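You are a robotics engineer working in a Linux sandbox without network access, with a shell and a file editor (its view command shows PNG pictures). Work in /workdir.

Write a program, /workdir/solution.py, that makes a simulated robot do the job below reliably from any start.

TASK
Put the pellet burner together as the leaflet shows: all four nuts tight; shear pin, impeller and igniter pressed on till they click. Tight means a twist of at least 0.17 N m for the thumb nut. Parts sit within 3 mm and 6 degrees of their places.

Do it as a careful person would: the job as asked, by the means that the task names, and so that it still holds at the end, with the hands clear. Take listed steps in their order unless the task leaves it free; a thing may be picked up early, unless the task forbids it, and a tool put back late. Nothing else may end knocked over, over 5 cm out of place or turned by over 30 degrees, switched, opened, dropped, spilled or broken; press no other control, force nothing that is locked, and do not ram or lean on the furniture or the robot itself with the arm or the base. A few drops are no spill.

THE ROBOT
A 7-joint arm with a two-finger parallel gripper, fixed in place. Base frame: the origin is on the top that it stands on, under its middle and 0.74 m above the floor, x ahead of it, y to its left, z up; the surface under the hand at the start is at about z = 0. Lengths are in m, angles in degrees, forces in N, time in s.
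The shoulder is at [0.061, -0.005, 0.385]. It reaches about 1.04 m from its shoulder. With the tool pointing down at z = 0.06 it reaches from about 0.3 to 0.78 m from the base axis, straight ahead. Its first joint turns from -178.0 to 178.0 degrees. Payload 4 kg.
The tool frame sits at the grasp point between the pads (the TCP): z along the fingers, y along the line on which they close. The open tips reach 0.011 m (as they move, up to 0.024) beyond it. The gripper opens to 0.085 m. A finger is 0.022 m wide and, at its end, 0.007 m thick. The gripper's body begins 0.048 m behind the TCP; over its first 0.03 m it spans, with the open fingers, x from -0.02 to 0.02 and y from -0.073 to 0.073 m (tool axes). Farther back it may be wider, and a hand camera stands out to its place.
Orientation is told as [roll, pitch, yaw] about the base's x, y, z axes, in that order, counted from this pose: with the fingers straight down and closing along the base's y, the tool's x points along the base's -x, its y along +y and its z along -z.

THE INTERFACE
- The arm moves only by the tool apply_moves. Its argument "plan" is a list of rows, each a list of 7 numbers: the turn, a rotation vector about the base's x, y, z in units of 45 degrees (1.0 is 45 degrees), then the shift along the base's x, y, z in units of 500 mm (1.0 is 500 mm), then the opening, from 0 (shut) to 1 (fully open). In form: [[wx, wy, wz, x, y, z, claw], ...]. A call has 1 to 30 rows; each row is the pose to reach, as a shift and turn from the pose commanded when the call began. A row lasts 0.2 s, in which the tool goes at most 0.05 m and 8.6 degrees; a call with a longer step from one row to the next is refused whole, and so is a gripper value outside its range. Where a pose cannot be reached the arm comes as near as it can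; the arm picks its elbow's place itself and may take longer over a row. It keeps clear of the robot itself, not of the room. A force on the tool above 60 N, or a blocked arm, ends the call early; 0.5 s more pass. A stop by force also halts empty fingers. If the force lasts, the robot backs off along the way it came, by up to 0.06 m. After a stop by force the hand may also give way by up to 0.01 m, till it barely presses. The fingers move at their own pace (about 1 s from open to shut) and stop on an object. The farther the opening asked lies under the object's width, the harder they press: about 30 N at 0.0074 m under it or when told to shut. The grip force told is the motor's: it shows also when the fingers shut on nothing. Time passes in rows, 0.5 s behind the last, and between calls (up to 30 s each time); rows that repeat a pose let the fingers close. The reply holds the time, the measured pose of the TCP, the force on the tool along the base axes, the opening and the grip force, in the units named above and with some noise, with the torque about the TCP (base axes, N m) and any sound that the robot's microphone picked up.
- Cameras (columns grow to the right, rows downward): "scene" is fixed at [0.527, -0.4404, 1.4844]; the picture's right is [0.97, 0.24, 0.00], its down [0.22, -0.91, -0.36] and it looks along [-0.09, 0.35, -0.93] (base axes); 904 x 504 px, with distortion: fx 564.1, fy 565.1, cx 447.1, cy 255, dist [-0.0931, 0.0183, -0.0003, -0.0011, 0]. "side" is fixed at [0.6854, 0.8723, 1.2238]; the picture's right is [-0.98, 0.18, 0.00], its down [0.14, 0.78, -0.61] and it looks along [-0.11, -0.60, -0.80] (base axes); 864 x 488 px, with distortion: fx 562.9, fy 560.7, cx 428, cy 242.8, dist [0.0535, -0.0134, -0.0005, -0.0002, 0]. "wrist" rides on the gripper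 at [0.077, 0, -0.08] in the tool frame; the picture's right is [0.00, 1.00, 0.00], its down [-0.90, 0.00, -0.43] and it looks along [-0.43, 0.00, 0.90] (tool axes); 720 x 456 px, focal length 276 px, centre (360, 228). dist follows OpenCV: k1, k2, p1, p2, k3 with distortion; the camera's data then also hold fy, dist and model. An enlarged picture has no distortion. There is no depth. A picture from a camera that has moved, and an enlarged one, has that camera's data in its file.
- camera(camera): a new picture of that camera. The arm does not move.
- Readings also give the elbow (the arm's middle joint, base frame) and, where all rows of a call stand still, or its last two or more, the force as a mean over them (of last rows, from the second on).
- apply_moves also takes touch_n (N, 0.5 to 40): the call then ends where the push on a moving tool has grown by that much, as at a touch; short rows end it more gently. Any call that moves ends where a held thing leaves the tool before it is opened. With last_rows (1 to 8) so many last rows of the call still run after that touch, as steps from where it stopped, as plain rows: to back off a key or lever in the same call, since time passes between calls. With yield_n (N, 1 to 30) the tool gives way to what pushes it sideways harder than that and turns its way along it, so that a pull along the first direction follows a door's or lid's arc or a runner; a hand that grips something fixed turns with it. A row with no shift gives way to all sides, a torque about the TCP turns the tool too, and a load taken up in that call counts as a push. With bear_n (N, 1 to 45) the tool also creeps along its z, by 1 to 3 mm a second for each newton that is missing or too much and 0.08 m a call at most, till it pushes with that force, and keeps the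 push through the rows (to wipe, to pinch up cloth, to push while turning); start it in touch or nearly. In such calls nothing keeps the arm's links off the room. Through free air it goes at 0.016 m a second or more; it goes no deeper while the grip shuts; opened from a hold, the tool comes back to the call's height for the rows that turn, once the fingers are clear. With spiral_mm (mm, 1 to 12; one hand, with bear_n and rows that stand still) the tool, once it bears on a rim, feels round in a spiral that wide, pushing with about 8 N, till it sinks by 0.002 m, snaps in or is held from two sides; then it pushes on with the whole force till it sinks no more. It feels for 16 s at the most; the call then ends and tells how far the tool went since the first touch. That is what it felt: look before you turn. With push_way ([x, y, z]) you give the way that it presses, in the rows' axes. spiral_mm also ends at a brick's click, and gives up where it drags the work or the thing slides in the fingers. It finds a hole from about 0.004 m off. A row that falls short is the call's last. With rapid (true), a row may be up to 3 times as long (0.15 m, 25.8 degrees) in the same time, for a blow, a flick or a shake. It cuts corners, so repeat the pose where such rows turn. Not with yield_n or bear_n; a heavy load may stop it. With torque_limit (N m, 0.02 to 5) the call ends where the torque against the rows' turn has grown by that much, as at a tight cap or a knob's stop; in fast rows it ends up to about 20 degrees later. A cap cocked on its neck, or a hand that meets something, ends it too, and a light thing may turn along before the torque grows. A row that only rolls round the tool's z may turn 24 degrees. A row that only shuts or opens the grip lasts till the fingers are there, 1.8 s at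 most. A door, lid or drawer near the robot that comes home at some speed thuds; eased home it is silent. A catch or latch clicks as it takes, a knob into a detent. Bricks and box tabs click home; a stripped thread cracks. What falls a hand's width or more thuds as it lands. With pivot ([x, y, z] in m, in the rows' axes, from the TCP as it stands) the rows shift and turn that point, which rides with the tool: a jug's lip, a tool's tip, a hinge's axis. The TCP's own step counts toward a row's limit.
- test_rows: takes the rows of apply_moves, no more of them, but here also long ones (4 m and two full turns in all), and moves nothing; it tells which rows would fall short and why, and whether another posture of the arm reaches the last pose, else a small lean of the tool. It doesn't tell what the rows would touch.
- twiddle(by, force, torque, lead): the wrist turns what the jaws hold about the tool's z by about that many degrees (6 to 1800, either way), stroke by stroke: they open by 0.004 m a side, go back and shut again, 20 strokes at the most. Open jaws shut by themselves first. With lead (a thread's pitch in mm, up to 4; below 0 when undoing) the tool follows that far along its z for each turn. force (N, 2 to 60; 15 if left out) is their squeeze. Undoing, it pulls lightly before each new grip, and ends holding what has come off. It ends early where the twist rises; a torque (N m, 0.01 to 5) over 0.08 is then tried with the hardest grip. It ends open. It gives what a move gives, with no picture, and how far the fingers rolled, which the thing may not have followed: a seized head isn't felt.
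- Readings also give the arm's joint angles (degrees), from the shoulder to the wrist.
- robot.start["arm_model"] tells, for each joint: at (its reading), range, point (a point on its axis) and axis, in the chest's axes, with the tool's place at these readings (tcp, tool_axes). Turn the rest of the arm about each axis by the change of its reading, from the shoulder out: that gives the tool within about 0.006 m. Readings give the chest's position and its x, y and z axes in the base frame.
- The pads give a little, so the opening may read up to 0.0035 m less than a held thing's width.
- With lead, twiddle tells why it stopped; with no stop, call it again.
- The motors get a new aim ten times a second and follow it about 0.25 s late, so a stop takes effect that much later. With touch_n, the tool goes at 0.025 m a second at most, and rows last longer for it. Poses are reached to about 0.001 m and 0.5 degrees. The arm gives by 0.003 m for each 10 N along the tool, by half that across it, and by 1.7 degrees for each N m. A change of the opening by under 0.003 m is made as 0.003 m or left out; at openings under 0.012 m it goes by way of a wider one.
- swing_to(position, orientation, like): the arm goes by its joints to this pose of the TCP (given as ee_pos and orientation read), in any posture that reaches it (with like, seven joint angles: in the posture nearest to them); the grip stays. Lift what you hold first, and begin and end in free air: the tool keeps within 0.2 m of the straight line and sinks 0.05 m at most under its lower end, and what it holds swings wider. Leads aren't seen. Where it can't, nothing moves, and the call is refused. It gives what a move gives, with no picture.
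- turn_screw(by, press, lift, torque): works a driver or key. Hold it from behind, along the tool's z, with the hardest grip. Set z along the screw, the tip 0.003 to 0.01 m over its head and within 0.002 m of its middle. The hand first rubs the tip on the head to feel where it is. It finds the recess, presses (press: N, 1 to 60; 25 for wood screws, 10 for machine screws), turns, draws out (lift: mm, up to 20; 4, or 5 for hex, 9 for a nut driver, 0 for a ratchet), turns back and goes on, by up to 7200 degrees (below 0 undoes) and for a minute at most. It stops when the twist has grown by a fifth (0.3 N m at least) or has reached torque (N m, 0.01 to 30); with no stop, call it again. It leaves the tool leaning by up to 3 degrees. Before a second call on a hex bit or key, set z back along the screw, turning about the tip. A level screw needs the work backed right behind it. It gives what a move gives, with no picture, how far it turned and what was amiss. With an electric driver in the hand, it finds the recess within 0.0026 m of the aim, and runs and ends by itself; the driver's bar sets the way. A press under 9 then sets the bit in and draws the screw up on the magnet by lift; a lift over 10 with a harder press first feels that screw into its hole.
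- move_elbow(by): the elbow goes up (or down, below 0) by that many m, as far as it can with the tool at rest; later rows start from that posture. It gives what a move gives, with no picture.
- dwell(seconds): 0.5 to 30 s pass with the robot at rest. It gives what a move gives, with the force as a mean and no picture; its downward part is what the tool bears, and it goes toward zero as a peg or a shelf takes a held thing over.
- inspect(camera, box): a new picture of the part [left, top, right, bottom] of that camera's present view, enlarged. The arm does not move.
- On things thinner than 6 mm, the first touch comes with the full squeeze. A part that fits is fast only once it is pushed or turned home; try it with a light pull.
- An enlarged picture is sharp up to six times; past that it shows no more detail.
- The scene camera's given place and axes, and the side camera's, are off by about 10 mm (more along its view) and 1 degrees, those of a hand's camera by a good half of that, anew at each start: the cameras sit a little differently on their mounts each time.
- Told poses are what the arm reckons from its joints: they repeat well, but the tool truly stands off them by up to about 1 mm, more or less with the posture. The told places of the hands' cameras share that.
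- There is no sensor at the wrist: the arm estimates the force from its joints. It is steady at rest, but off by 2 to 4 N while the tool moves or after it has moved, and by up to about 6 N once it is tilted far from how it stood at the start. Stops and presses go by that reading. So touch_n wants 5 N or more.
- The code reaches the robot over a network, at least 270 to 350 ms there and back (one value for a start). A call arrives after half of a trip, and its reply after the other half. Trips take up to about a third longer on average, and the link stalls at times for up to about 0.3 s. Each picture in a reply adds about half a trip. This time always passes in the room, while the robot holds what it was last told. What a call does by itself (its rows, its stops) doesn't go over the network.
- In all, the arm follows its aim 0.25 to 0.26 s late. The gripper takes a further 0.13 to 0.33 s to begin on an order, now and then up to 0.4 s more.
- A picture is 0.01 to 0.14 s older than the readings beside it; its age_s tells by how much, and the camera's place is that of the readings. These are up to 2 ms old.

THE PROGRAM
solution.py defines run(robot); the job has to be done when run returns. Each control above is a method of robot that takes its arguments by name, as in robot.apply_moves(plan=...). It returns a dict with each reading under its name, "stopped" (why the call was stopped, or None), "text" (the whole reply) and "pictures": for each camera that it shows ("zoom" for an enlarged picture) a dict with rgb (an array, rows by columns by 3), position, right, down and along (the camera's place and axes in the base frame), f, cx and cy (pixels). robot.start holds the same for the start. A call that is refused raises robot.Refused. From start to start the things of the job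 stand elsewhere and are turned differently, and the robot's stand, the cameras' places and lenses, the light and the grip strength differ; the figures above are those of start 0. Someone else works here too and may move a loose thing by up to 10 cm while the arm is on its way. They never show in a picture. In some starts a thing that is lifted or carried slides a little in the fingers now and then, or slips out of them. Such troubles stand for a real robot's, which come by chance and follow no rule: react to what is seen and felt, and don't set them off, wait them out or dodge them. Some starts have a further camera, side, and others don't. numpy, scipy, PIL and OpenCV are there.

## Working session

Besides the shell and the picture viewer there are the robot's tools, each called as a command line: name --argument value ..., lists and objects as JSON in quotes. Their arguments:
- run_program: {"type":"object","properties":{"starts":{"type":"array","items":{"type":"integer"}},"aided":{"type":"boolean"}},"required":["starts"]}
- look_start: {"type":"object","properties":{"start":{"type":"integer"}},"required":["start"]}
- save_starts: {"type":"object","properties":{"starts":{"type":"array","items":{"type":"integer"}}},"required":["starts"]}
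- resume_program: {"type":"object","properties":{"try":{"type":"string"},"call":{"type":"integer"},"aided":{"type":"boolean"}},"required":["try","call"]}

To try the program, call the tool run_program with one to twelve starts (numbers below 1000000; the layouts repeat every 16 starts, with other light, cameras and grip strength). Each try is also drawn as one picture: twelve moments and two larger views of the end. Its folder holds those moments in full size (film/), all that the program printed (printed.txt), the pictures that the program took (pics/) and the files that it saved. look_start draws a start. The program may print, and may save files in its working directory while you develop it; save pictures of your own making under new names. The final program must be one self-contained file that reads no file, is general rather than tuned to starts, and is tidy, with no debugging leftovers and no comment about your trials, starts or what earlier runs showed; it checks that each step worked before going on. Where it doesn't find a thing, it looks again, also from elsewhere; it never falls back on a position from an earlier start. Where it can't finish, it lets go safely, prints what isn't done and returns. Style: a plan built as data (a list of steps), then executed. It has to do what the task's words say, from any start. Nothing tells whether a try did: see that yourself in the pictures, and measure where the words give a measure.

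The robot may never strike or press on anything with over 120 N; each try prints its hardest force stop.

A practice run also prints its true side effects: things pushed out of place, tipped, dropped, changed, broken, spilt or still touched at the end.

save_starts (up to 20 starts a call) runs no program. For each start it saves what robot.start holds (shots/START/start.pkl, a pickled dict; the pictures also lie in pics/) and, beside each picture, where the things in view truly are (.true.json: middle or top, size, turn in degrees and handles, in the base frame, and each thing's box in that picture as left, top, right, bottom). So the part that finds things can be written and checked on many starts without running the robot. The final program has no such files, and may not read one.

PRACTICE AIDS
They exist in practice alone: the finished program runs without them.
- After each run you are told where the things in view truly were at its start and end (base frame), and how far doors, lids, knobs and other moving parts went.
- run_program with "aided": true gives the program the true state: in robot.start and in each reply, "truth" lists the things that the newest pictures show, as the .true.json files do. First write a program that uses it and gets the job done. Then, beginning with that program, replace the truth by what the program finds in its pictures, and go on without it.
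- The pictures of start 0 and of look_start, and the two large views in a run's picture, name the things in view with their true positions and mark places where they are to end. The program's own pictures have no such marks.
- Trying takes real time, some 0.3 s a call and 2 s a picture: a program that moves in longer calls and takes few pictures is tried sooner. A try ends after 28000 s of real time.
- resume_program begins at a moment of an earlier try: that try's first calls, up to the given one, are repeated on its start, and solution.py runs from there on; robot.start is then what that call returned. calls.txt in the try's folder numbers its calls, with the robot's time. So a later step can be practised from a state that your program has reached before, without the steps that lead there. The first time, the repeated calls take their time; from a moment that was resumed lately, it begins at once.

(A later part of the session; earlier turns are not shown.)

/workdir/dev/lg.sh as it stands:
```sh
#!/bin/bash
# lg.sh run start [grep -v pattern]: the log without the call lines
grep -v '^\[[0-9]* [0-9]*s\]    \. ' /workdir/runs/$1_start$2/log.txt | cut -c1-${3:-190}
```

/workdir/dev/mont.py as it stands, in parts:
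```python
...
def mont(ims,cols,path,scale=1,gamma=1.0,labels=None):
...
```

```bash
cd /workdir; grep -E '^\[(19[3-9]|20[0-2]|21[8-9]|220|26[0-9]|27[5-9]|28[0-8]) ' runs/011_start0/log.txt | cut -c1-260; echo; dev/lg.sh 011 10 200 | awk '/== auger/{p=1} p' | head -60
```

```text
[193 359s]    . apply_moves 1  p [528.9 126.6 171.8] F [ 0. -0.  2.] w 15.7 g 30 q [ 15  37   0 102   0  35   0]  
[194 361s]    . apply_moves 6 {'touch_n': 6.0} p [529.6 126.5 160.2] F [-0.  0.  3.] w 15.7 g 29 q [ 15  39   0 103   0  34   0] STOP stopped in row 6: the force on the tool changed by as much as was asked; the commanded pose now lies on the row's line, as far
[194 361s] lower to -2.5 () -> 2.2 off [0.44 0.26] 
[195 363s]    . apply_moves 7 {'touch_n': 7} p [529.6 126.5 160.2] F [-0.  0.  3.] w 15.7 g 30 q [ 15  39   0 103   0  34   0] STOP stopped in row 6: the force on the tool changed by as much as was asked; the commanded pose now lies on the row's line, as far a
[195 363s] lower to -4 (7, 0.001) -> 2.2 off [0.44 0.26] 
[196 365s]    . apply_moves 7 {'touch_n': 7} p [529.6 126.5 160.2] F [0. 1. 3.] w 15.7 g 30 q [ 15  39   0 103   0  34   0] STOP stopped in row 6: the force on the tool changed by as much as was asked; the commanded pose now lies on the row's line, as far alon
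[196 365s] lower to -4 (7, 0.001) -> 2.2 off [0.44 0.26] 
[197 367s]    . apply_moves 7 {'touch_n': 7} p [529.6 126.5 160.2] F [0. 1. 2.] w 15.7 g 30 q [ 15  39   0 103   0  34   0] STOP stopped in row 6: the force on the tool changed by as much as was asked; the commanded pose now lies on the row's line, as far alon
[197 367s] lower to -4 (7, 0.001) -> 2.2 off [0.44 0.26] 
[198 369s]    . apply_moves 7 {'touch_n': 7} p [529.6 126.5 160.2] F [0. 1. 2.] w 15.7 g 29 q [ 15  39   0 103   0  34   0] STOP stopped in row 6: the force on the tool changed by as much as was asked; the commanded pose now lies on the row's line, as far alon
[198 369s] lower to -4 (7, 0.001) -> 2.2 off [0.44 0.26] 
[199 371s]    . apply_moves 7 {'touch_n': 7} p [529.6 126.5 160.2] F [-0.  0.  2.] w 15.7 g 30 q [ 15  39   0 103   0  34   0] STOP stopped in row 6: the force on the tool changed by as much as was asked; the commanded pose now lies on the row's line, as far a
[199 371s] lower to -4 (7, 0.001) -> 2.2 off [0.44 0.26] 
[200 372s]    . apply_moves 1  p [529.6 126.5 160.1] F [0. 0. 1.] w 26.2 g 0 q [ 15  39   0 103   0  34   0]  mean force: [-0.17, 0.11, 1.31]
[201 373s]    . apply_moves 2  p [527.  125.9 179.7] F [-1.  0.  2.] w 26.2 g 0 q [ 15  36   0 102   0  36   0]  
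[202 373s] seated impeller (-146.3 -11.2 62.2 | [ 0.1 -0. ] 160.5) d[ 0.61  0.13 -0.  ] r[0.   0.   0.21] vs-truth [-0.62  0.46 -1.54] yaw 1 tilt 0
[202 373s] choose == pin hold (1.1 1.4 45.2 | [-0. -5.] -130.0) w 18 cost 0.4 open 32 cpu 5
[218 406s]    . apply_moves 1  p [498.  101.7 131.3] F [-0.  0.  2.] w 17.6 g 30 q [ 14  43   0 101   4  41  28]  
[219 407s]    . apply_moves 1  p [498.  101.8 131.6] F [-0.  0.  2.] w 17.6 g 30 q [ 14  43   0 101   4  41  28]  
[220 408s]    . apply_moves 8 {'touch_n': 6.0} p [498.  101.7 129.1] F [ 0. -0.  3.] w 17.6 g 30 q [ 14  43   0 101   4  40  28] STOP stopped in row 3: the force on the tool changed by as much as was asked; the commanded pose now lies on the row's line, as far
[220 408s] lower to -2.5 () -> 18.0 off [-0.25 -0.25] 
[260 463s]    . apply_moves 1  p [496.7 101.7 130.4] F [-2. -1.  1.] w 17.6 g 29 q [ 13  41  -1 106   2  34  31]  
[261 464s]    . apply_moves 1  p [496.6 101.6 130.5] F [-2. -1.  1.] w 17.6 g 30 q [ 13  41  -1 106   2  34  31]  
[262 466s]    . apply_moves 8 {'touch_n': 6.0} p [496.2 101.5 117.1] F [-1.  0.  1.] w 17.6 g 30 q [ 13  43  -1 106   2  32  31] STOP stopped in row 8: the force on the tool changed by as much as was asked; the commanded pose now lies on the row's line, as far
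[262 466s] lower to -2.5 () -> 7.1 off [-0.07  0.08] 
[263 468s]    . apply_moves 12 {'touch_n': 7} p [496.1 101.4 116.6] F [-0.  0.  3.] w 17.6 g 30 q [ 13  43  -1 106   2  31  31] STOP stopped in row 7: the force on the tool changed by as much as was asked; the commanded pose now lies on the row's line, as far 
[263 468s] lower to -4 (7, 0.001) -> 6.6 off [-0.11  0.04] 
[264 470s]    . apply_moves 11 {'touch_n': 7} p [496.1 101.3 116. ] F [-1. -1.  3.] w 17.6 g 30 q [ 13  43  -1 106   2  31  31] STOP stopped in row 7: the force on the tool changed by as much as was asked; the commanded pose now lies on the row's line, as far 
[264 470s] lower to -4 (7, 0.001) -> 6.0 off [-0.06 -0.01] 
[265 473s]    . apply_moves 10 {'touch_n': 7} p [496.1 101.1 115.1] F [-2. -1.  6.] w 17.6 g 30 q [ 12  43  -1 106   2  32  31] STOP stopped in row 7: the force on the tool changed by as much as was asked; the commanded pose now lies on the row's line, as far 
[265 473s] lower to -4 (7, 0.001) -> 5.1 off [-0.33 -0.26] 
[266 475s]    . apply_moves 10 {'touch_n': 7} p [496.  101.1 115.1] F [-2. -0.  6.] w 17.6 g 30 q [ 13  43  -1 106   2  31  30] STOP stopped in row 6: the force on the tool changed by as much as was asked; the commanded pose now lies on the row's line, as far 
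[266 475s] lower to -4 (7, 0.001) -> 5.1 off [-0.38 -0.32] 
[267 477s]    . apply_moves 10 {'touch_n': 7} p [496.  101.1 115. ] F [-2. -0.  5.] w 17.6 g 30 q [ 13  43  -1 106   2  32  30] STOP stopped in row 6: the force on the tool changed by as much as was asked; the commanded pose now lies on the row's line, as far 
[267 477s] lower to -4 (7, 0.001) -> 5.0 off [-0.43 -0.37] 
[268 479s]    . apply_moves 1  p [496.4 101.4 116.3] F [-2. -0.  0.] w 27.2 g 0 q [ 13  43  -1 106   2  32  30]  mean force: [-1.53, -0.21, 0.64]
[269 480s]    . apply_moves 2  p [496.3 101.7 132.8] F [-0.  1.  0.] w 27.2 g 0 q [ 13  41  -1 106   2  34  30]  
[275 496s] refit cover 0.96 (867.7 64.6 -0.2 | [0.3 0.3] 116.3) d[-1.29 -0.58 -0.02] r[-0.32  0.66  0.05] vs-truth [-0.24 -0.24 -0.77] yaw 0 tilt 0 
[276 497s]    . apply_moves 1  p [849.8  61.4  84.8] F [-0.  1.  3.] w 72.0 g 0 q [  4  74   1  39  -4  48 -67]  
[277 500s]    . apply_moves 10 {'touch_n': 6.0} p [863.5  64.2  40.2] F [ 1. -2.  1.] w 71.7 g 0 q [  4  81   2  30  -4  50 -67]  
[278 502s]    . apply_moves 1  p [863.9  64.1  41.6] F [ 0. -2.  3.] w 53.8 g 29 q [  4  82   2  29  -4  51 -67]  mean force: [0.24, -2.0, 1.61]
[279 504s]    . apply_moves 1  p [863.8  63.9  40.3] F [ 1. -2.  1.] w 71.7 g 0 q [  4  82   2  29  -4  51 -67]  mean force: [0.56, -1.71, 1.68]
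[280 505s]    . apply_moves 2  p [843.9  61.2  97.8] F [ 0. -0. -1.] w 71.7 g 0 q [  4  72   2  41  -4  49 -66]  
[280 505s] PRINT cover: the fingers did not close on the cover
[280 505s] choose == cover hold (0.0 4.6 40.3 | [-24.  -0.] -0.0) w 49 cost 5.0 open 75 cpu 5
[281 512s]    . apply_moves 1  p [841.   53.   94.3] F [0. 0. 2.] w 71.7 g 0 q [ -2  70  -6  50  -8  39 -58]  
[282 514s]    . apply_moves 1  p [841.   51.7  95.1] F [-0.  0.  1.] w 74.2 g 0 q [ -2  70  -6  50  -8  40 -58]  mean force: [0.26, 0.09, 1.56]
[283 514s] refit cover 0.99 (868.6 65.0 -0.5 | [0.2 0.3] 115.9) d[ 0.92  0.38 -0.32] r[ 0.04 -0.08 -0.41] vs-truth [-0.35  0.12 -1.09] yaw -0 tilt 0 
[284 516s]    . apply_moves 1  p [847.7  54.8  81.1] F [2. 1. 2.] w 74.2 g 0 q [ -2  72  -6  47  -8  40 -58]  
[285 518s]    . apply_moves 10 {'touch_n': 6.0} p [864.6  63.2  39.8] F [ 0. -1.  1.] w 74.2 g 0 q [ -1  79  -5  39  -8  41 -58]  
[286 521s]    . apply_moves 1  p [864.4  62.9  40.5] F [ 0. -0.  2.] w 55.0 g 29 q [ -1  79  -5  39  -8  42 -58]  mean force: [-0.02, -1.04, 0.81]
[287 522s]    . apply_moves 1  p [864.3  62.6  40. ] F [-1. -0.  0.] w 75.2 g 0 q [ -1  79  -5  39  -8  41 -58]  mean force: [-0.99, -0.42, 0.82]
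[288 523s]    . apply_moves 2  p [841.9  52.3  94.4] F [-1. -0.  0.] w 75.2 g 0 q [ -2  70  -5  50  -8  40 -58]  
[288 523s] PRINT cover: the fingers did not close on the cover
[288 523s] choose == cover hold (0.0 4.6 40.3 | [-24.  -0.] -0.0) w 49 cost 5.0 open 75 cpu 5

[283 530s] choose == auger hold (19.7 -0.0 21.1 | [0. 2.] -0.0) w 12 cost 0.2 open 26 cpu 12
[288 552s] refit auger 1.37 (674.9 123.5 21.7 | [1.4 0.4] 176.5) d[ 0.57 -0.45  2.4 ] r[-1.47 -0.21 -0.01] vs-truth [-0.36 -0.64  1.07] yaw -0 tilt 0 
[295 563s] gauge d[0.15 0.18 0.08] r[ 0.12 -0.05  0.13] m [0.44 0.54] vs-truth [-0.04 -0.71  1.45] yaw -0 tilt 1 
[296 563s] sight_seat d[ 0.41 -0.48  0.09] r[0.  0.  0.8] m [0.64 0.2 ] 
[301 570s] lower to 10 () -> 9.8 off [ 0.5  -0.25] 
[304 574s] seated auger (-103.3 -18.1 18.2 | [-0.1 -0. ] 0.3) d[ 0.73  0.44 -0.  ] r[-0.   -0.   -0.05] vs-truth [-0.46 -0.79  0.19] yaw 0 tilt 0
[304 574s] choose == impeller hold (-6.0 3.5 36.2 | [ 0. 45.] 150.0) w 16 cost 3.8 open 30 cpu 5
[309 586s] refit impeller 1.22 (960.7 210.4 0.5 | [-0.1 -0.1] 46.7) d[-1.03 -0.32 -0.23] r[ 0.08  0.08 -0.09] vs-truth [-0.34 -0.54  0.07] yaw -0 tilt 0 
[316 604s] gauge d[-0.52 -0.09  0.31] r[-0.05  0.2   0.54] m [0.82 0.36] vs-truth [-1.04  0.29  0.17] yaw 0 tilt 0 
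[317 604s] sight_seat d[-0.53  1.08 -0.63] r[0.   0.   0.41] m [0.75 0.07] 
[322 612s] lower to -2.5 () -> 2.5 off [ 0.29 -0.22] 
[323 614s] lower to -4 (7, 0.001) -> 2.5 off [ 0.19 -0.12] 
[324 616s] lower to -4 (7, 0.001) -> 2.5 off [ 0.19 -0.12] 
[325 618s] lower to -4 (7, 0.001) -> 2.5 off [ 0.19 -0.12] 
[326 620s] lower to -4 (7, 0.001) -> 2.5 off [ 0.09 -0.12] 
[327 622s] lower to -4 (7, 0.001) -> 2.5 off [ 0.09 -0.12] 
[330 625s] seated impeller (-145.9 -12.2 62.4 | [0.1 0.1] 160.7) d[ 0.44  0.09 -0.  ] r[-0.   -0.   -0.11] vs-truth [-0.83 -0.33 -1.75] yaw -0 tilt 0
[330 625s] choose == pin hold (0.0 0.0 44.3 | [0. 0.] 60.0) w 18 cost 0.0 open 32 cpu 4
[335 640s] refit pin 1.28 (165.5 340.0 37.3 | [ 0.3 -0.3] -171.6) d[ 0.07 -0.15 -0.08] r[-0.12  0.03 -0.73] vs-truth [-0.44 -0.86 -1.48] yaw 0 tilt 0 
[342 653s] gauge d[-0.    0.04 -0.04] r[ 0.05  0.12 -0.01] m [0.47 0.68] vs-truth [-0.75 -1.28 -0.54] yaw -0 tilt 1 
[343 653s] sight_seat d[ 0.57 -0.93  0.63] r[ 0.   0.  -0.3] m [0.75 0.18] 
[348 661s] lower to -2.5 () -> 5.6 off [ 0.7  -0.16] 
[349 663s] lower to -4 (7, 0.001) -> 5.2 off [-0.38  0.13] 
[350 665s] lower to -4 (7, 0.001) -> 5.2 off [-0.38  0.14] 
[351 667s] lower to -4 (7, 0.001) -> 5.2 off [-0.3   0.14] 
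[352 669s] lower to -4 (7, 0.001) -> 5.2 off [-0.3   0.14] 
[353 671s] lower to -4 (7, 0.001) -> 5.2 off [-0.2   0.14] 
[356 674s] seated pin (-102.6 -17.6 11.5 | [ 0.  -0.1] -59.5) d[-0.09  0.07  5.57] r[-0.04  0.03 -0.06] vs-truth [ 0.18 -0.86 -0.23] yaw 0 tilt 1
[356 674s] PRINT pin: the pin does not sit in its place
[356 674s] choose == pin hold (0.0 0.0 44.3 | [0. 0.] 60.0) w 18 cost 0.0 open 32 cpu 6
[359 683s] refit pin 1.13 (622.2 319.2 71.7 | [0.1 0. ] 119.5) d[0.02 0.05 0.14] r[-0.01  0.01 -0.88] vs-truth [ 0.2  -0.8  -0.09] yaw -0 tilt 1 
[364 691s] gauge d[-0.44  0.09 -0.01] r[0.11 0.07 0.  ] m [0.43 0.68] vs-truth [-0.5  -0.84 -0.01] yaw 0 tilt 2 
[365 691s] sight_seat d[-0.67 -0.72 -0.1 ] r[ 0.    0.   -0.32] m [0.73 0.18] 
[370 698s] lower to -2.5 () -> 13.2 off [0.21 0.31] 
[373 701s] gauge d[-0.29 -0.08  0.03] r[ 0.12 -0.3   0.  ] m [0.48 0.68] vs-truth [-0.76 -0.4  -0.31] yaw -0 tilt 1 
[374 701s] sight_seat d[-0.13  0.59  0.3 ] r[ 0.    0.   -0.27] m [0.79 0.18] 
[376 707s] lower to -2.5 () -> 5.9 off [ 0.7  -0.06] 
[377 709s] lower to -4 (7, 0.001) -> 5.6 off [ 0.3  -0.14] 
[378 711s] lower to -4 (7, 0.001) -> 5.7 off [ 0.47 -0.14] 
[379 714s] lower to -4 (7, 0.001) -> 5.5 off [ 0.37 -0.14] 
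[380 715s] lower to -4 (7, 0.001) -> 5.5 off [ 0.27 -0.04] 
[381 718s] lower to -4 (7, 0.001) -> 5.6 off [0.37 0.06] 
[384 721s] seated pin (-102.0 -17.7 11.0 | [ 0.1 -0.1] -60.2) d[0.06 0.47 5.1 ] r[-0.11  0.12 -0.14] vs-truth [-0.44 -0.57 -1.51] yaw -0 tilt 0
[384 721s] PRINT pin: the pin does not sit in its place
[384 721s] choose == pin hold (0.0 0.0 44.3 | [0. 0.] 70.0) w 18 cost 0.0 open 32 cpu 5
[387 729s] refit pin 1.05 (621.8 319.4 71.4 | [0.2 0.1] 119.4) d[0.29 0.02 0.11] r[-0.05  0.04 -0.36] vs-truth [-0.14 -0.54 -1.4 ] yaw 0 tilt 0 
[392 737s] gauge d[-0.2   0.04  0.03] r[ 0.08  0.01 -0.02] m [0.44 0.69] vs-truth [-0.13 -0.53 -0.16] yaw -0 tilt 0 
[393 737s] sight_seat d[ 0.79 -0.07 -0.14] r[ 0.    0.   -0.41] m [0.77 0.18] 
[395 742s] lower to -2.5 () -> 6.0 off [-0.19 -0.45] 
[396 744s] lower to -4 (7, 0.001) -> 6.0 off [-0.09 -0.35] 
[397 746s] lower to -4 (7, 0.001) -> 5.9 off [-0.09 -0.35] 
[398 748s] lower to -4 (7, 0.001) -> 5.8 off [-0.09 -0.35] 
[399 750s] lower to -4 (7, 0.001) -> 5.7 off [-0.09 -0.35] 
[400 752s] lower to -4 (7, 0.001) -> 5.7 off [-0.09 -0.35] 
[403 755s] seated pin (-102.5 -16.7 12.1 | [ 0.  -0.2] -70.4) d[-0.07 -0.43  6.13] r[0.09 0.04 0.06] vs-truth [ 0.19 -0.6   0.38] yaw -0 tilt 1
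[403 755s] PRINT pin: the pin does not sit in its place
[403 755s] choose == pin hold (0.0 0.0 44.3 | [0. 0.] 80.0) w 18 cost 0.0 open 32 cpu 7
[406 766s] refit pin 1.00 (622.2 318.7 72.2 | [ 0.1 -0. ] 109.3) d[0.02 0.25 0.04] r[-0.1   0.06 -0.26] vs-truth [ 0.23 -0.32  0.42] yaw 0 tilt 1 
[411 773s] gauge d[0.28 0.11 0.12] r[-0.01  0.41 -0.01] m [0.42 0.69] vs-truth [ 0.47 -0.5   0.48] yaw -0 tilt 1 
[412 773s] sight_seat d[ 0.05 -0.61 -0.02] r[0.   0.   0.48] m [0.76 0.18] 
```

```bash
cd /workdir; for k in 1 4 8; do echo "--- $k"; dev/lg.sh 011 $k 170 | awk '/== auger/{p=1} p' | head -22; done; grep -h -o 'STOP .*' runs/011_start0/log.txt | sort | uniq -c | sort -rn | head -2 | cut -c1-600
```

```text
--- 1
[163 293s] choose == auger hold (27.8 -0.0 22.9 | [  0. -30.] 180.0) w 12 cost 2.9 open 26 cpu 7
[169 310s] refit auger 1.45 (428.6 -109.1 24.7 | [0.9 3.7] -68.4) d[-1.08 -0.36  4.63] r[ 0.97 -0.53 -0.11] vs-truth [ 1.55 -0.58  0.38] yaw -0 tilt 4 
[176 324s] gauge d[-4.76 -0.2  -5.87] r[  0.11 -15.14   0.54] m [0.47 0.5 ] vs-truth [ 0.13  1.37 -2.71] yaw -1 tilt 9 
[177 324s] sight_seat d[-0.69 -2.37 -0.16] r[ 0.    0.   -0.17] m [0.73 0.29] 
[177 324s] PRINT auger: the auger cannot be fitted as it is held
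[178 327s] PRINT auger: a move was stopped: stopped in row 2: the held thing left the tool; the commanded pose is now the measured one
[215 371s] PRINT auger: there is no free way
[215 371s] PRINT auger: there is no way to hold the auger
[215 371s] PRINT auger: there is no way to hold the auger
[215 371s] PRINT Stopped, as the auger could not be fitted. Not fitted: auger, impeller, pin, cover, igniter, spreader, funnel.
--- 4
[180 336s] choose == auger hold (27.8 -4.8 22.4 | [-13.5 -29.1] -173.2) w 12 cost 4.8 open 22 cpu 28
[185 374s] refit auger 1.14 (420.4 -39.4 16.5 | [13.  -1.2] 80.1) d[-0.51  4.73  2.48] r[ 2.27 12.49 -0.56] vs-truth [0.37 3.81 5.13] yaw 0 tilt 15 
[189 383s] PRINT auger: a move was stopped: stopped in row 3: the held thing left the tool; the commanded pose is now the measured one
[199 397s] refit auger 0.75 (431.6 -33.4 11.3 | [-9.8 -0.1] 79.9) d[-2.23 -0.56 -1.26] r[ -1.23 -10.09  -0.58] vs-truth [ 3.86 17.71 -1.49] yaw 2 tilt 75 
[199 397s] find_again auger 
[199 397s] choose == auger hold (27.8 -4.8 22.4 | [-13.5 -29.1] -173.2) w 12 cost 4.7 open 27 cpu 25
[203 429s] refit auger 0.81 (430.9 -31.7 10.8 | [-18.2  -2.6] 79.4) d[-0.68  1.76 -0.58] r[ 0.98 -8.71 -0.72] vs-truth [ 3.88 19.26  1.53] yaw 1 tilt 75 
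[203 429s] PRINT auger: the auger needs another hold
[203 429s] choose == auger hold (27.8 -9.3 20.9 | [-26.7 -26.7] -166.8) w 12 cost 6.7 open 29 cpu 24
[206 456s] refit auger 0.78 (430.9 -31.2 10.9 | [-16.2  -3.1] 79.3) d[-0.05  0.49  0.15] r[ 0.79  1.86 -0.02] vs-truth [ 3.99 19.68  2.29] yaw 1 tilt 75 
[213 472s] gauge d[-4.37 -0.11 -6.1 ] r[  0.06 -12.54  -0.08] m [0.48 0.56] vs-truth [ -0.45 -19.04  -3.24] yaw 1 tilt 90 
[214 472s] sight_seat d[ 0.69 -0.61  0.54] r[0.   0.   0.55] m [0.73 0.33] 
[214 472s] PRINT auger: the auger cannot be fitted as it is held
[219 486s] lower to -4 () -> -2.7 off [-0.18  0.15] 
[222 490s] refit auger 0.83 (65.2 295.3 9.7 | [ 9.4 -1.4] 60.5) d[ 7.59 -3.2  -1.37] r[ 0.41 -1.22  0.32] vs-truth [14.24 14.15 -1.42] yaw 1 tilt 105 
[222 490s] lay_aside  
[222 490s] choose == auger hold (25.8 -0.0 23.1 | [  0. -25.] 180.0) w 12 cost 2.3 open 26 cpu 6
[227 502s] refit auger 0.74 (62.1 295.9 9.1 | [12.1 -1.4] 60.7) d[-3.09  0.62 -0.54] r[1.33 2.34 0.26] vs-truth [10.91 14.9  -1.94] yaw 1 tilt 105 
[235 519s] gauge d[-2.29 -0.64 -6.04] r[  0.3  -11.92   0.36] m [0.49 0.56] vs-truth [ -0.44 -18.99  -3.68] yaw -0 tilt 90 
[236 519s] sight_seat d[ 0.15  0.58 -0.07] r[0.   0.   0.12] m [0.76 0.34] 
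[236 519s] PRINT auger: the auger cannot be fitted as it is held
[241 534s] lower to -4 () -> -3.6 off [ 0.32 -0.18] 
--- 8
[227 389s] choose == auger hold (36.8 -11.1 19.1 | [30.   1.7] 1.0) w 12 cost 8.3 open 17 cpu 61
[232 428s] refit auger 1.47 (360.6 -136.6 12.1 | [ 1.5 -2.2] 88.0) d[ 0.35  1.77 -3.09] r[0.63 1.39 0.06] vs-truth [ 1.48 -0.34  1.2 ] yaw -0 tilt 2 
[232 428s] PRINT auger: the auger needs another hold
[232 428s] choose == auger hold (26.8 -12.6 21.7 | [-32.1 -20.9] -166.9) w 12 cost 7.9 open 18 cpu 58
[237 473s] refit auger 1.58 (360.1 -135.6 11.8 | [ 1.5 -2.5] 87.9) d[-0.58  1.06 -0.28] r[ 0.24 -0.07 -0.07] vs-truth [0.99 0.71 1.26] yaw -0 tilt 2 
[237 473s] PRINT auger: the auger needs another hold
[237 473s] choose == auger hold (35.4 -12.3 21.3 | [-31.3 -16.8] -169.7) w 12 cost 9.3 open 17 cpu 61
[240 505s] refit auger 1.56 (360.3 -135.8 11.7 | [ 1.3 -2.5] 87.9) d[ 0.23 -0.24 -0.05] r[ 0.01 -0.15 -0.02] vs-truth [1.25 0.47 1.23] yaw -0 tilt 2 
[243 512s] PRINT auger: the auger cannot be fitted as it is held
[244 514s] PRINT auger: a move was stopped: stopped in row 3: the held thing left the tool; the commanded pose is now the measured one
[252 523s] find_again auger 
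[252 523s] choose == auger hold (43.6 -13.5 18.6 | [42.4 29.8] 26.3) w 12 cost 11.8 open 14 cpu 63
[256 566s] refit auger 1.26 (359.8 -134.3 11.4 | [-1.8 -2. ] 90.1) d[-0.58  1.63 -6.05] r[ 2.05 -1.15 -0.45] vs-truth [0.67 3.04 0.3 ] yaw 0 tilt 46 
[256 566s] PRINT auger: the auger needs another hold
[256 566s] PRINT Stopped, as the auger could not be fitted. Not fitted: auger, impeller, pin, cover, igniter, spreader, funnel.
      8 STOP stopped in row 6: the force on the tool changed by as much as was asked; the commanded pose now lies on the row's line, as far along as the tool got stopped in row 6: the force on the tool changed by as much as was asked; the commanded pose now lies on the row's line, as far along as the tool got
      5 STOP stopped in row 3: the force on the tool changed by as much as was asked; the commanded pose now lies on the row's line, as far along as the tool got stopped in row 3: the force on the tool changed by as much as was asked; the commanded pose now lies on the row's line, as far along as the tool got
```

```bash
cd /workdir; echo 6; tail -12 runs/011_start6/log.txt | cut -c1-200; echo 8; awk '/== fan/{p=1} p' runs/011_start8/log.txt | head -40 | cut -c1-220; echo 10;  dev/lg.sh 011 10 170 | awk '/== pot/{p=1} p' | head -24
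```

```text
6
[4 19s]    . swing_to   p [299.7 317.3 269.7] F [-2.  1. -2.] w 85.2 g 0 q [ 54  21   1 108  -1  51 -99]  
[5 20s]    . apply_moves 1  p [299.8 317.4 270. ] F [-2.  1. -2.] w 85.2 g 0 q [ 54  21   1 108  -1  51 -99]  
[7 27s]    . swing_to   p [299.9 317.1 199.6] F [ 0. -1.  1.] w 85.2 g 0 q [ 53  29   0 113   1  39  -1]  
[8 28s]    . apply_moves 1  p [300.  317.1 199.8] F [-0.  2. -1.] w 85.2 g 0 q [ 52  29  -1 113   0  39   0]  
[10 34s]    . swing_to   p [300.4 317.3 220.1] F [-2. -0.  1.] w 85.2 g 0 q [ 50  26  -4 111   2  42  98]  
[11 35s]    . apply_moves 1  p [300.5 317.3 219.9] F [-0.  1.  1.] w 85.2 g 0 q [ 50  27  -4 111   3  43  98]  
[12 35s] set_up (296.0 320.1 60.0 | [0. 0.] -89.9) mount [2.68 2.07 2.  ] [-0.11 -0.77 -0.01] cpu 4
[13 40s]    . swing_to   p [447.4 -24.2 312.2] F [-2. -0. -0.] w 85.2 g 0 q [ -4  15   0 108   0  54  67]  
[14 43s]    . swing_to   p [ 238.  -308.9  399. ] F [-0. -1.  1.] w 85.2 g 0 q [-55   3   6 105   0  65  35]  
[15 47s]    . swing_to   p [ -89.4 -259.5  480.2] F [-1.  1.  1.] w 85.2 g 0 q [-116  -10    3  102    1   77   -1]  
[16 48s]    . apply_moves 1  p [ -88.9 -259.5  479.5] F [-1. -1.  1.] w 85.2 g 0 q [-116   -9    3  102    1   78   -1]  
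[20 48s] PRINT Stopped, as there is no free way. Not fitted: fan, pot, guard, bearing, motor, auger, impeller, pin, cover, igniter, spreader, funnel.
8
[45 72s] choose == fan hold (4.9 -0.0 29.6 | [  0. -20.] 180.0) w 60 cost 1.7 open 74 
[46 106s]    . swing_to   p [191.2 163.6 119.4] F [ 0.  1. -0.] w 85.3 g 0 q [ 42  37  -2 133  -8  29  -9]  
[47 107s]    . apply_moves 1  p [191.7 164.1  84.2] F [ 0.  0. -0.] w 85.3 g 0 q [ 42  44  -2 133  -9  23  -8]  
[48 108s]    . apply_moves 1  p [191.5 164.   84.6] F [ 0.  0. -0.] w 74.4 g 0 q [ 42  44  -2 133  -9  23  -8]  mean force: [0.26, 0.18, -0.11]
[49 108s] refit fan 0.09 (169.6 151.4 -1.1 | [-0.6 -0.3] 26.9) d[0. 0. 0.] r[0. 0. 0.] vs-truth [ 37.45 -72.53  -1.49] yaw 4 tilt 0 
[50 110s]    . apply_moves 1  p [191.2 163.7 123. ] F [ 2. -0. -2.] w 74.4 g 0 q [ 42  36  -2 133  -9  30  -9]  
[51 113s]    . swing_to   p [214.8 215.3 245.7] F [ 0.  2. -0.] w 74.4 g 0 q [ 50  10  -5 132   1  39  -1]  
[52 114s]    . apply_moves 1  p [214.9 215.3 246. ] F [0. 2. 0.] w 74.4 g 0 q [ 50   9  -5 132   1  39  -1]  
[57 119s]    . swing_to   p [145.9 258.2 167.8] F [1. 1. 0.] w 74.4 g 0 q [ 71  23   0 137   1  20  -1]  
[58 120s]    . apply_moves 1  p [145.9 258.1 169.4] F [ 1.  1. -0.] w 74.4 g 0 q [ 70  23  -1 137   0  20   0]  
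[59 120s] refit fan 1.28 (131.4 223.0 0.0 | [-0.2 -0.4] 22.6) d[-3.7  -1.36 -0.45] r[0.48 0.17 2.57] vs-truth [-0.72 -1.02 -0.36] yaw -0 tilt 0 
[59 120s] find_again fan 
[59 120s] PRINT fan: the fan was not where it had been
[59 120s] choose == fan hold (3.8 -0.0 29.2 | [  0. -16.] 180.0) w 60 cost 1.3 open 74 
[60 123s]    . swing_to   p [150.  231.  121.8] F [0. 1. 0.] w 74.4 g 0 q [ 58  36   1 132 -20  27 -15]  
[61 124s]    . apply_moves 1  p [148.5 231.2  87.5] F [ 0.  0. -1.] w 74.4 g 0 q [ 56  42  -2 132 -22  20 -13]  
[62 125s]    . apply_moves 1  p [148.7 231.5  87.9] F [ 1.  0. -1.] w 74.4 g 0 q [ 56  42  -2 132 -22  20 -13]  mean force: [0.6, 0.37, -0.73]
[63 125s] refit fan 1.22 (131.6 223.4 0.3 | [-0.2 -0.1] 22.6) d[0.23 0.42 0.23] r[-0.15  0.18 -0.03] vs-truth [-0.45 -0.57 -0.13] yaw -0 tilt 0 
[64 127s]    . apply_moves 1  p [145.5 230.5  72.5] F [ 0.  0. -0.] w 74.4 g 0 q [ 56  45  -3 133 -23  17 -13]  
[65 130s]    . apply_moves 9 {'touch_n': 6.0} p [135.2 225.9  29.6] F [1. 1. 2.] w 74.4 g 0 q [ 54  53  -8 133 -24   7 -11]  
[66 132s]    . apply_moves 1  p [134.7 226.3  30.3] F [0. 1. 1.] w 60.0 g 33 q [ 54  53  -7 133 -24   8 -12]  mean force: [0.19, 1.2, 1.26]
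[67 133s]    . apply_moves 3  p [135.3 226.3  79.8] F [-1. -0. -1.] w 60.4 g 34 q [ 56  43  -4 134 -24  16 -13] STOP stopped in row 3: the force on the tool passed its limit at 60 N (the readings are from after the stop)
[67 133s] PRINT fan: a move was stopped: stopped in row 3: the force on the tool passed its limit at 60 N (the readings are from after the stop); the commanded pose is now the measured one
[68 135s]    . apply_moves 5  p [135.  225.7 304.5] F [ 1.  0. -1.] w 60.0 g 34 q [ 63   8   5 122 -11  64 -30]  stops so far: 1, the hardest at 60 N
[69 138s]    . swing_to   p [ 51.7 384.3 304.1] F [0. 0. 1.] w 60.0 g 33 q [ 84  27  -2  94  -6  74 -24]  stops so far: 1, the hardest at 60 N
[70 140s]    . apply_moves 6  p [ 51.6 384.   55. ] F [0. 0. 1.] w 60.0 g 34 q [ 84  53  -3 104  -8  38 -19]  stops so far: 1, the hardest at 60 N
[71 141s]    . apply_moves 10 {'touch_n': 6.0} p [ 51.7 383.6  52.3] F [-0.  0.  2.] w 60.0 g 33 q [ 84  53  -3 104  -8  38 -19] STOP stopped in row 3: the force on the tool changed by as much as was asked; the commanded
[71 141s] lower to -4 () -> 23.0 off [ 0.18 -0.39] 
[72 143s]    . apply_moves 1  p [ 51.7 383.6  52.2] F [-0.  1.  2.] w 70.0 g 0 q [ 84  53  -3 104  -8  38 -19]  mean force: [-0.47, 0.54, 1.63] | stops so far: 1, the hardest at 60 N
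[73 145s]    . apply_moves 4  p [ 57.7 394.6  96.3] F [ 0.  1. -1.] w 70.0 g 0 q [ 84  48  -2 102  -7  44 -20]  stops so far: 1, the hardest at 60 N
[74 145s] refit fan 0.17 (49.8 379.2 23.0 | [-0.2  0. ] 60.0) d[0. 0. 0.] r[0. 0. 0.] vs-truth [-10.25 -18.73  22.58] yaw -0 tilt 0 
[75 146s]    . apply_moves 1  p [ 57.4 393.4 124.3] F [ 1.  0. -1.] w 70.0 g 0 q [ 84  45  -2 102  -7  48 -20]  stops so far: 1, the hardest at 60 N
[76 153s]    . swing_to   p [ 68.1 349.8 255.1] F [ 0.  1. -1.] w 70.0 g 0 q [ 66  11  -6 136 -50  24  94]  stops so far: 1, the hardest at 60 N
[77 154s]    . apply_moves 1  p [ 68.  349.7 254.8] F [-0.  1. -1.] w 70.0 g 0 q [ 66  11  -6 136 -49  23  93]  stops so far: 1, the hardest at 60 N
[82 161s]    . swing_to   p [ 62.  394.3 170.9] F [2. 1. 0.] w 70.0 g 0 q [ 84  28   0 125 -22  18  56]  stops so far: 1, the hardest at 60 N
[83 162s]    . apply_moves 1  p [ 62.  394.3 170.9] F [ 1.  0. -0.] w 70.0 g 0 q [ 83  28  -1 125 -22  18  57]  stops so far: 1, the hardest at 60 N
[84 162s] refit fan 1.32 (60.5 396.5 -0.5 | [0.2 0.2] 59.7) d[-2.72  4.53 -0.08] r[-0.17  0.18 -8.79] vs-truth [ 0.54 -1.48 -0.88] yaw -0 tilt 0 
[84 162s] find_again fan 
[84 162s] lay_aside  
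[84 162s] choose == fan hold (1.7 -0.0 28.3 | [ 0. -8.] 180.0) w 60 cost 0.7 open 74 
10
[53 121s] choose == pot hold (2.5 1.5 68.3 | [  0. -12.] -150.0) w 62 cost 1.0 open 76 cpu 2
[58 135s] refit pot 0.97 (234.6 177.0 -0.1 | [ 0.2 -0. ] 20.8) d[-0.    0.43  1.  ] r[-0.08  0.23  1.32] vs-truth [-0.35 -0.13 -0.43] yaw 1 tilt 0 
[65 147s] gauge d[0.2  0.23 0.49] r[-0.38  0.16 -0.88] m [0.77 0.79] vs-truth [ 0.55 -0.46  0.46] yaw 2 tilt 0 
[66 147s] sight_seat d[0.75 0.4  0.11] r[ 0.    0.   -0.03] m [0.85 0.24] 
[71 156s] lower to -2.5 () -> 14.4 off [0.46 0.42] 
[74 158s] gauge d[ 0.61 -0.   -0.09] r[-0.02  0.74 -0.11] m [0.78 0.79] vs-truth [0.31 0.16 0.88] yaw 2 tilt 1 
[75 158s] sight_seat d[-0.27  0.32 -0.24] r[0. 0. 0.] m [0.85 0.25] 
[77 164s] lower to -2.5 () -> 15.3 off [0.27 0.19] 
[80 166s] gauge d[ 0.08 -0.   -0.02] r[-0.    0.07 -0.01] m [0.77 0.79] vs-truth [-0.15  0.13  0.59] yaw 2 tilt 0 
[81 166s] sight_seat d[ 0.24 -0.18  0.01] r[ 0.    0.   -0.03] m [0.83 0.25] 
[86 174s] lower to -2.5 () -> 15.1 off [ 0.19 -0.18] 
[89 176s] gauge d[ 0.24  0.01 -0.04] r[-0.01  0.28 -0.02] m [0.77 0.8 ] vs-truth [ 0.24 -0.47  0.18] yaw 2 tilt 0 
[90 176s] sight_seat d[-0.15 -0.06  0.09] r[ 0.    0.   -0.02] m [0.85 0.25] 
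[93 183s] lower to -2.5 () -> 14.3 off [-0.41 -0.46] 
[94 184s] PRINT pot: the pot does not go in
[98 198s] lower to -4 () -> 0.8 off [0.27 0.29] 
[101 201s] refit pot 0.98 (581.2 530.0 0.5 | [0.1 0. ] 149.6) d[ 0.27  0.34 -0.31] r[-0.2   0.07 -0.69] vs-truth [0.26 0.01 0.19] yaw 2 tilt 0 
[101 201s] lay_aside  
[101 201s] choose == pot hold (2.5 1.5 68.3 | [  0. -12.] -150.0) w 62 cost 1.0 open 76 cpu 3
[104 207s] refit pot 0.96 (581.6 529.6 0.5 | [0.1 0. ] 149.4) d[ 0.39 -0.37 -0.06] r[ 0.02 -0.02 -0.16] vs-truth [ 0.64 -0.37  0.12] yaw 1 tilt 0 
[111 224s] gauge d[0.42 0.04 0.31] r[-0.18  0.13 -0.94] m [0.78 0.79] vs-truth [-0.03 -0.01  1.17] yaw 2 tilt 0 
[112 224s] sight_seat d[0.13 0.02 0.15] r[0.   0.   0.03] m [0.85 0.25] 
[114 230s] lower to -2.5 () -> 15.2 off [0.07 0.03] 
[117 232s] gauge d[-0.06  0.04  0.08] r[-0.06  0.02 -0.06] m [0.79 0.79] vs-truth [ 0.17 -0.52  0.73] yaw 2 tilt 1 
```

```bash
cd /workdir; dev/lg.sh 011 4 170 | awk '/== fan/{p=1} p' | head -12; grep -n "yaw -\?[1-9] " runs/011_start*/log.txt | grep -E "gauge|refit" | grep -v auger | awk '{print $1,$3,$4,$(NF-3),$(NF-2)}' | cut -c1-70 | awk 'NR%2==0' | head -30; ls runs/011_start10/pics | sed -n 20,40p | tr '\n' ' '; sed -n 60,68p runs/011_start10/calls.txt | cut -c1-150; cat dev/mont.py
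```

```text
[49 114s] choose == fan hold (21.9 1.4 29.5 | [  6.3 -19.9] 177.8) w 60 cost 3.4 open 78 cpu 4
[54 128s] refit fan 1.17 (144.1 149.5 0.3 | [-0.1 -0.1] 18.7) d[-1.47  0.46  1.35] r[ 0.27  0.22 -0.33] vs-truth [-1.9  -0.51 -0.11] yaw -0 tilt 0 
[61 141s] PRINT fan: the fan is not seen in the fingers
[66 154s] lower to -4 () -> 25.6 off [0.53 4.11] 
[69 157s] refit fan 0.22 (98.3 403.8 25.6 | [-0.  -0.1] 89.9) d[0. 0. 0.] r[0. 0. 0.] vs-truth [ 0.28 -6.26 25.19] yaw -1 tilt 0 
[78 170s] refit fan 1.33 (98.1 409.3 -0.4 | [-0.1 -0.2] 90.9) d[-4.14 -1.79  0.98] r[0.84 0.05 6.08] vs-truth [ 0.02 -0.73 -0.81] yaw -0 tilt 0 
[78 170s] find_again fan 
[78 170s] lay_aside  
[78 170s] choose == fan hold (1.0 -0.0 27.8 | [ 0. -5.] 180.0) w 60 cost 0.4 open 74 
[82 176s] refit fan 1.28 (97.9 409.0 0.2 | [-0.1 -0. ] 90.9) d[-0.16 -0.33  0.58] r[-0.15  0.01  0.05] vs-truth [-0.14 -1.03 -0.23] yaw -0 tilt 0 
[90 192s] gauge d[-0.15 -0.29  0.15] r[0.03 0.3  0.05] m [0.7  0.93] vs-truth [-1.5   0.28  0.68] yaw -0 tilt 0 
[91 192s] sight_seat d[-0.35 -0.03  0.31] r[ 0.    0.   -0.04] m [0.84 0.28] 
runs/011_start1/log.txt:51:[70 refit pot yaw -1
runs/011_start1/log.txt:118:[133 gauge d[ yaw -1
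runs/011_start10/log.txt:43:[58 refit pot yaw 1
runs/011_start10/log.txt:60:[74 gauge d[ yaw 2
runs/011_start10/log.txt:77:[89 gauge d[ yaw 2
runs/011_start10/log.txt:97:[104 refit pot yaw 1
runs/011_start10/log.txt:111:[117 gauge d[-0.06 yaw 2
runs/011_start10/log.txt:126:[130 gauge d[ yaw 2
runs/011_start10/log.txt:145:[144 refit pot yaw 1
runs/011_start10/log.txt:162:[160 gauge d[-0.13 yaw 2
runs/011_start10/log.txt:180:[176 gauge d[ yaw 2
runs/011_start10/log.txt:204:[195 refit pot yaw 1
runs/011_start10/log.txt:293:[274 gauge d[-0. yaw -1
runs/011_start4/log.txt:151:[164 refit motor yaw 1
runs/011_start4/log.txt:255:[257 gauge d[-1.43 yaw -1
runs/011_start8/log.txt:99:[118 gauge d[ yaw 1
runs/011_start8/log.txt:119:[136 gauge d[ yaw 1
022_zoom.png 023_zoom.json 023_zoom.png 027_zoom.json 027_zoom.png 028_zoom.json 028_zoom.png 029_zoom.json 029_zoom.png 030_zoom.json 030_zoom.png 034_zoom.json 034_zoom.png 035_zoom.json 035_zoom.png 036_zoom.json 036_zoom.png 037_zoom.json 037_zoom.png 041_zoom.json 041_zoom.png 60 139.2 s apply_moves
61 141.5 s apply_moves
62 143.1 s apply_moves
63 146.1 s swing_to
64 147.1 s apply_moves
65 147.4 s inspect
66 148.1 s camera
67 149.3 s apply_moves
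68 150.3 s apply_moves
import cv2,numpy as np
def mont(ims,cols,path,scale=1,gamma=1.0,labels=None):
    ims=[np.ascontiguousarray(i) for i in ims]
    H=max(i.shape[0] for i in ims);W=max(i.shape[1] for i in ims)
    rows=(len(ims)+cols-1)//cols
    o=np.zeros((rows*H,cols*W,3),np.uint8)
    for k,i in enumerate(ims):
        if gamma!=1: i=(255*(i/255.)**gamma).astype(np.uint8)
        else: i=i.copy()
        if labels: cv2.putText(i,str(labels[k]),(5,20),0,0.6,(0,255,0),1)
        o[(k//cols)*H:(k//cols)*H+i.shape[0],(k%cols)*W:(k%cols)*W+i.shape[1]]=i
    if scale!=1: o=cv2.resize(o,None,fx=scale,fy=scale,interpolation=cv2.INTER_AREA if scale<1 else cv2.INTER_CUBIC)
    cv2.imwrite(path,o[:,:,::-1])
```

```bash
cd /workdir/dev; sed -n 30,50p ../runs/011_start4/log.txt | cut -c1-150 | grep -E '^\[(5[5-9]|6[0-1]) '; cat > /tmp/v.py <<'E'
import sys; sys.path.insert(0,'/workdir/dev')
from lib import *
ims=[cv2.imread(f'/workdir/runs/{p}.png')[:,:,::-1] for p in sys.argv[2:]]
mont(ims,2,'/tmp/m.png',float(sys.argv[1]),0.7)
E
ls ../runs/011_start10/pics | grep -E '^0(5[0-9]|6[0-9]).*png' | tr '\n' ' '; python /tmp/v.py 0.9 011_start10/pics/058_zoom 011_start10/pics/065_zoom 011_start4/pics/054_zoom 011_start4/pics/061_zoom || ls ../runs/011_start4/pics | grep -E '^0(5[0-9]|6[0-9]).*png'
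```

```text
[55 130s]    . apply_moves 1  p [178.6 166.6  71.5] F [-0.  1.  1.] w 78.4 g 0 q [ 46  46  -2 132  -7  22 -24]  
[56 133s]    . apply_moves 9 {'touch_n': 6.0} p [165.  157.9  29.4] F [-0.  0.  0.] w 78.4 g 0 q [ 46  55  -4 134  -7  12 -23]  
[57 135s]    . apply_moves 1  p [165.5 157.9  29.9] F [-0.  1.  1.] w 61.6 g 24 q [ 46  54  -4 134  -7  12 -23]  mean force: [-0.14, 0.8, 0.53]
[58 137s]    . apply_moves 4  p [165.2 157.6 168. ] F [-1. -0. -0.] w 60.0 g 22 q [ 47  28  -2 134  -6  38 -26]  
[59 140s]    . swing_to   p [379.4 -60.4 166.7] F [-0. -0. -1.] w 60.0 g 22 q [ -7  37   1 109   3  54   6]  
[60 141s]    . apply_moves 1  p [380.4 -60.  144.1] F [-0. -0. -1.] w 60.0 g 22 q [ -8  40   1 110   3  50   6]  
[61 141s] PRINT fan: the fan is not seen in the fingers
058_zoom.png 059_wrist.png 065_zoom.png 051_zoom.png
052_zoom.png
054_zoom.png
055_zoom.png
062_zoom.png
069_zoom.png[ WARN:0@0.433] global loadsave.cpp:275 findDecoder imread_('/workdir/runs/011_start4/pics/061_zoom.png'): can't open/read file: check file path/integrity
Traceback (most recent call last):
  File "/tmp/v.py", line 3, in <module>
    ims=[cv2.imread(f'/workdir/runs/{p}.png')[:,:,::-1] for p in sys.argv[2:]]
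         ~~~~~~~~~~~~~~~~~~~~~~~~~~~~~~~~~~~~^^^^^^^^^^
TypeError: 'NoneType' object is not subscriptable
```

```bash
cd /workdir/dev; python /tmp/v.py 1 011_start10/pics/058_zoom 011_start10/pics/065_zoom
```

```text
(no output)
```

View /tmp/m.png

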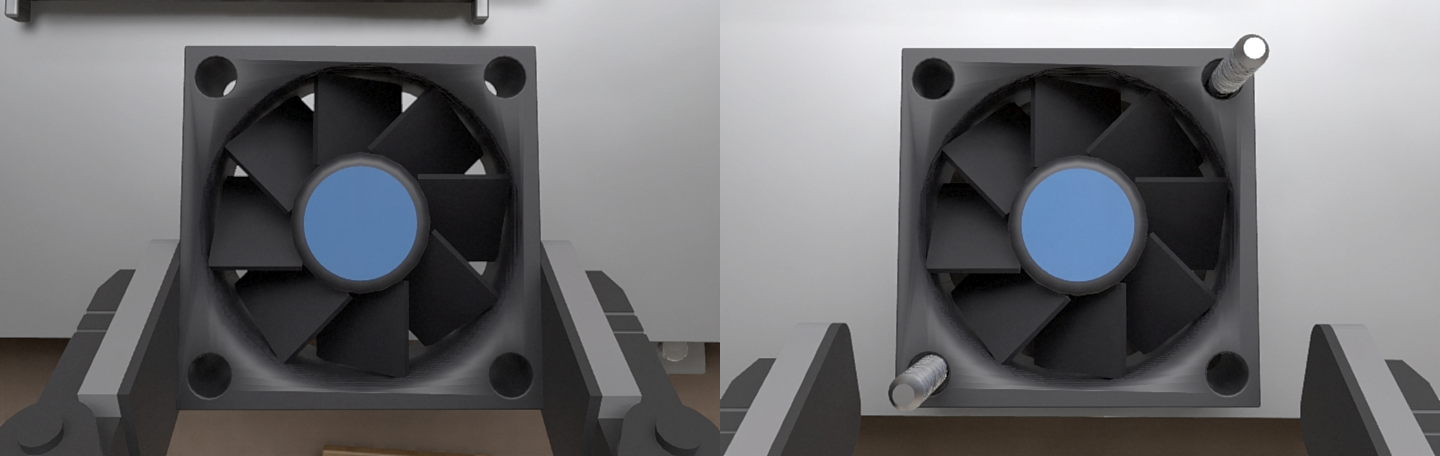

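```bash
cd /workdir/dev; ls ../runs/011_start10/pics | grep -E '^0([6-9][0-9]).*png' | tr '\n' ' '; cat ../runs/011_start10/pics/065_zoom.json | head -c 600; grep -c . ../runs/011_start10/calls.txt
```

```text
065_zoom.png 072_zoom.png 080_zoom.png 081_wrist.png 091_zoom.png 092_wrist.png 097_zoom.png 098_wrist.png {"position": [0.5388, 0.236, 0.2127], "right": [1.0, 0.0042, 0.0074], "down": [0.0048, -0.9964, -0.0841], "along": [0.007, 0.0841, -0.9964], "f": 801.8, "cx": 361.9, "cy": 173.1, "age_s": 0.12}495
```

```bash
cd /workdir/dev; python /tmp/v.py 1 011_start10/pics/072_zoom 011_start10/pics/080_zoom
```

```text
(no output)
```

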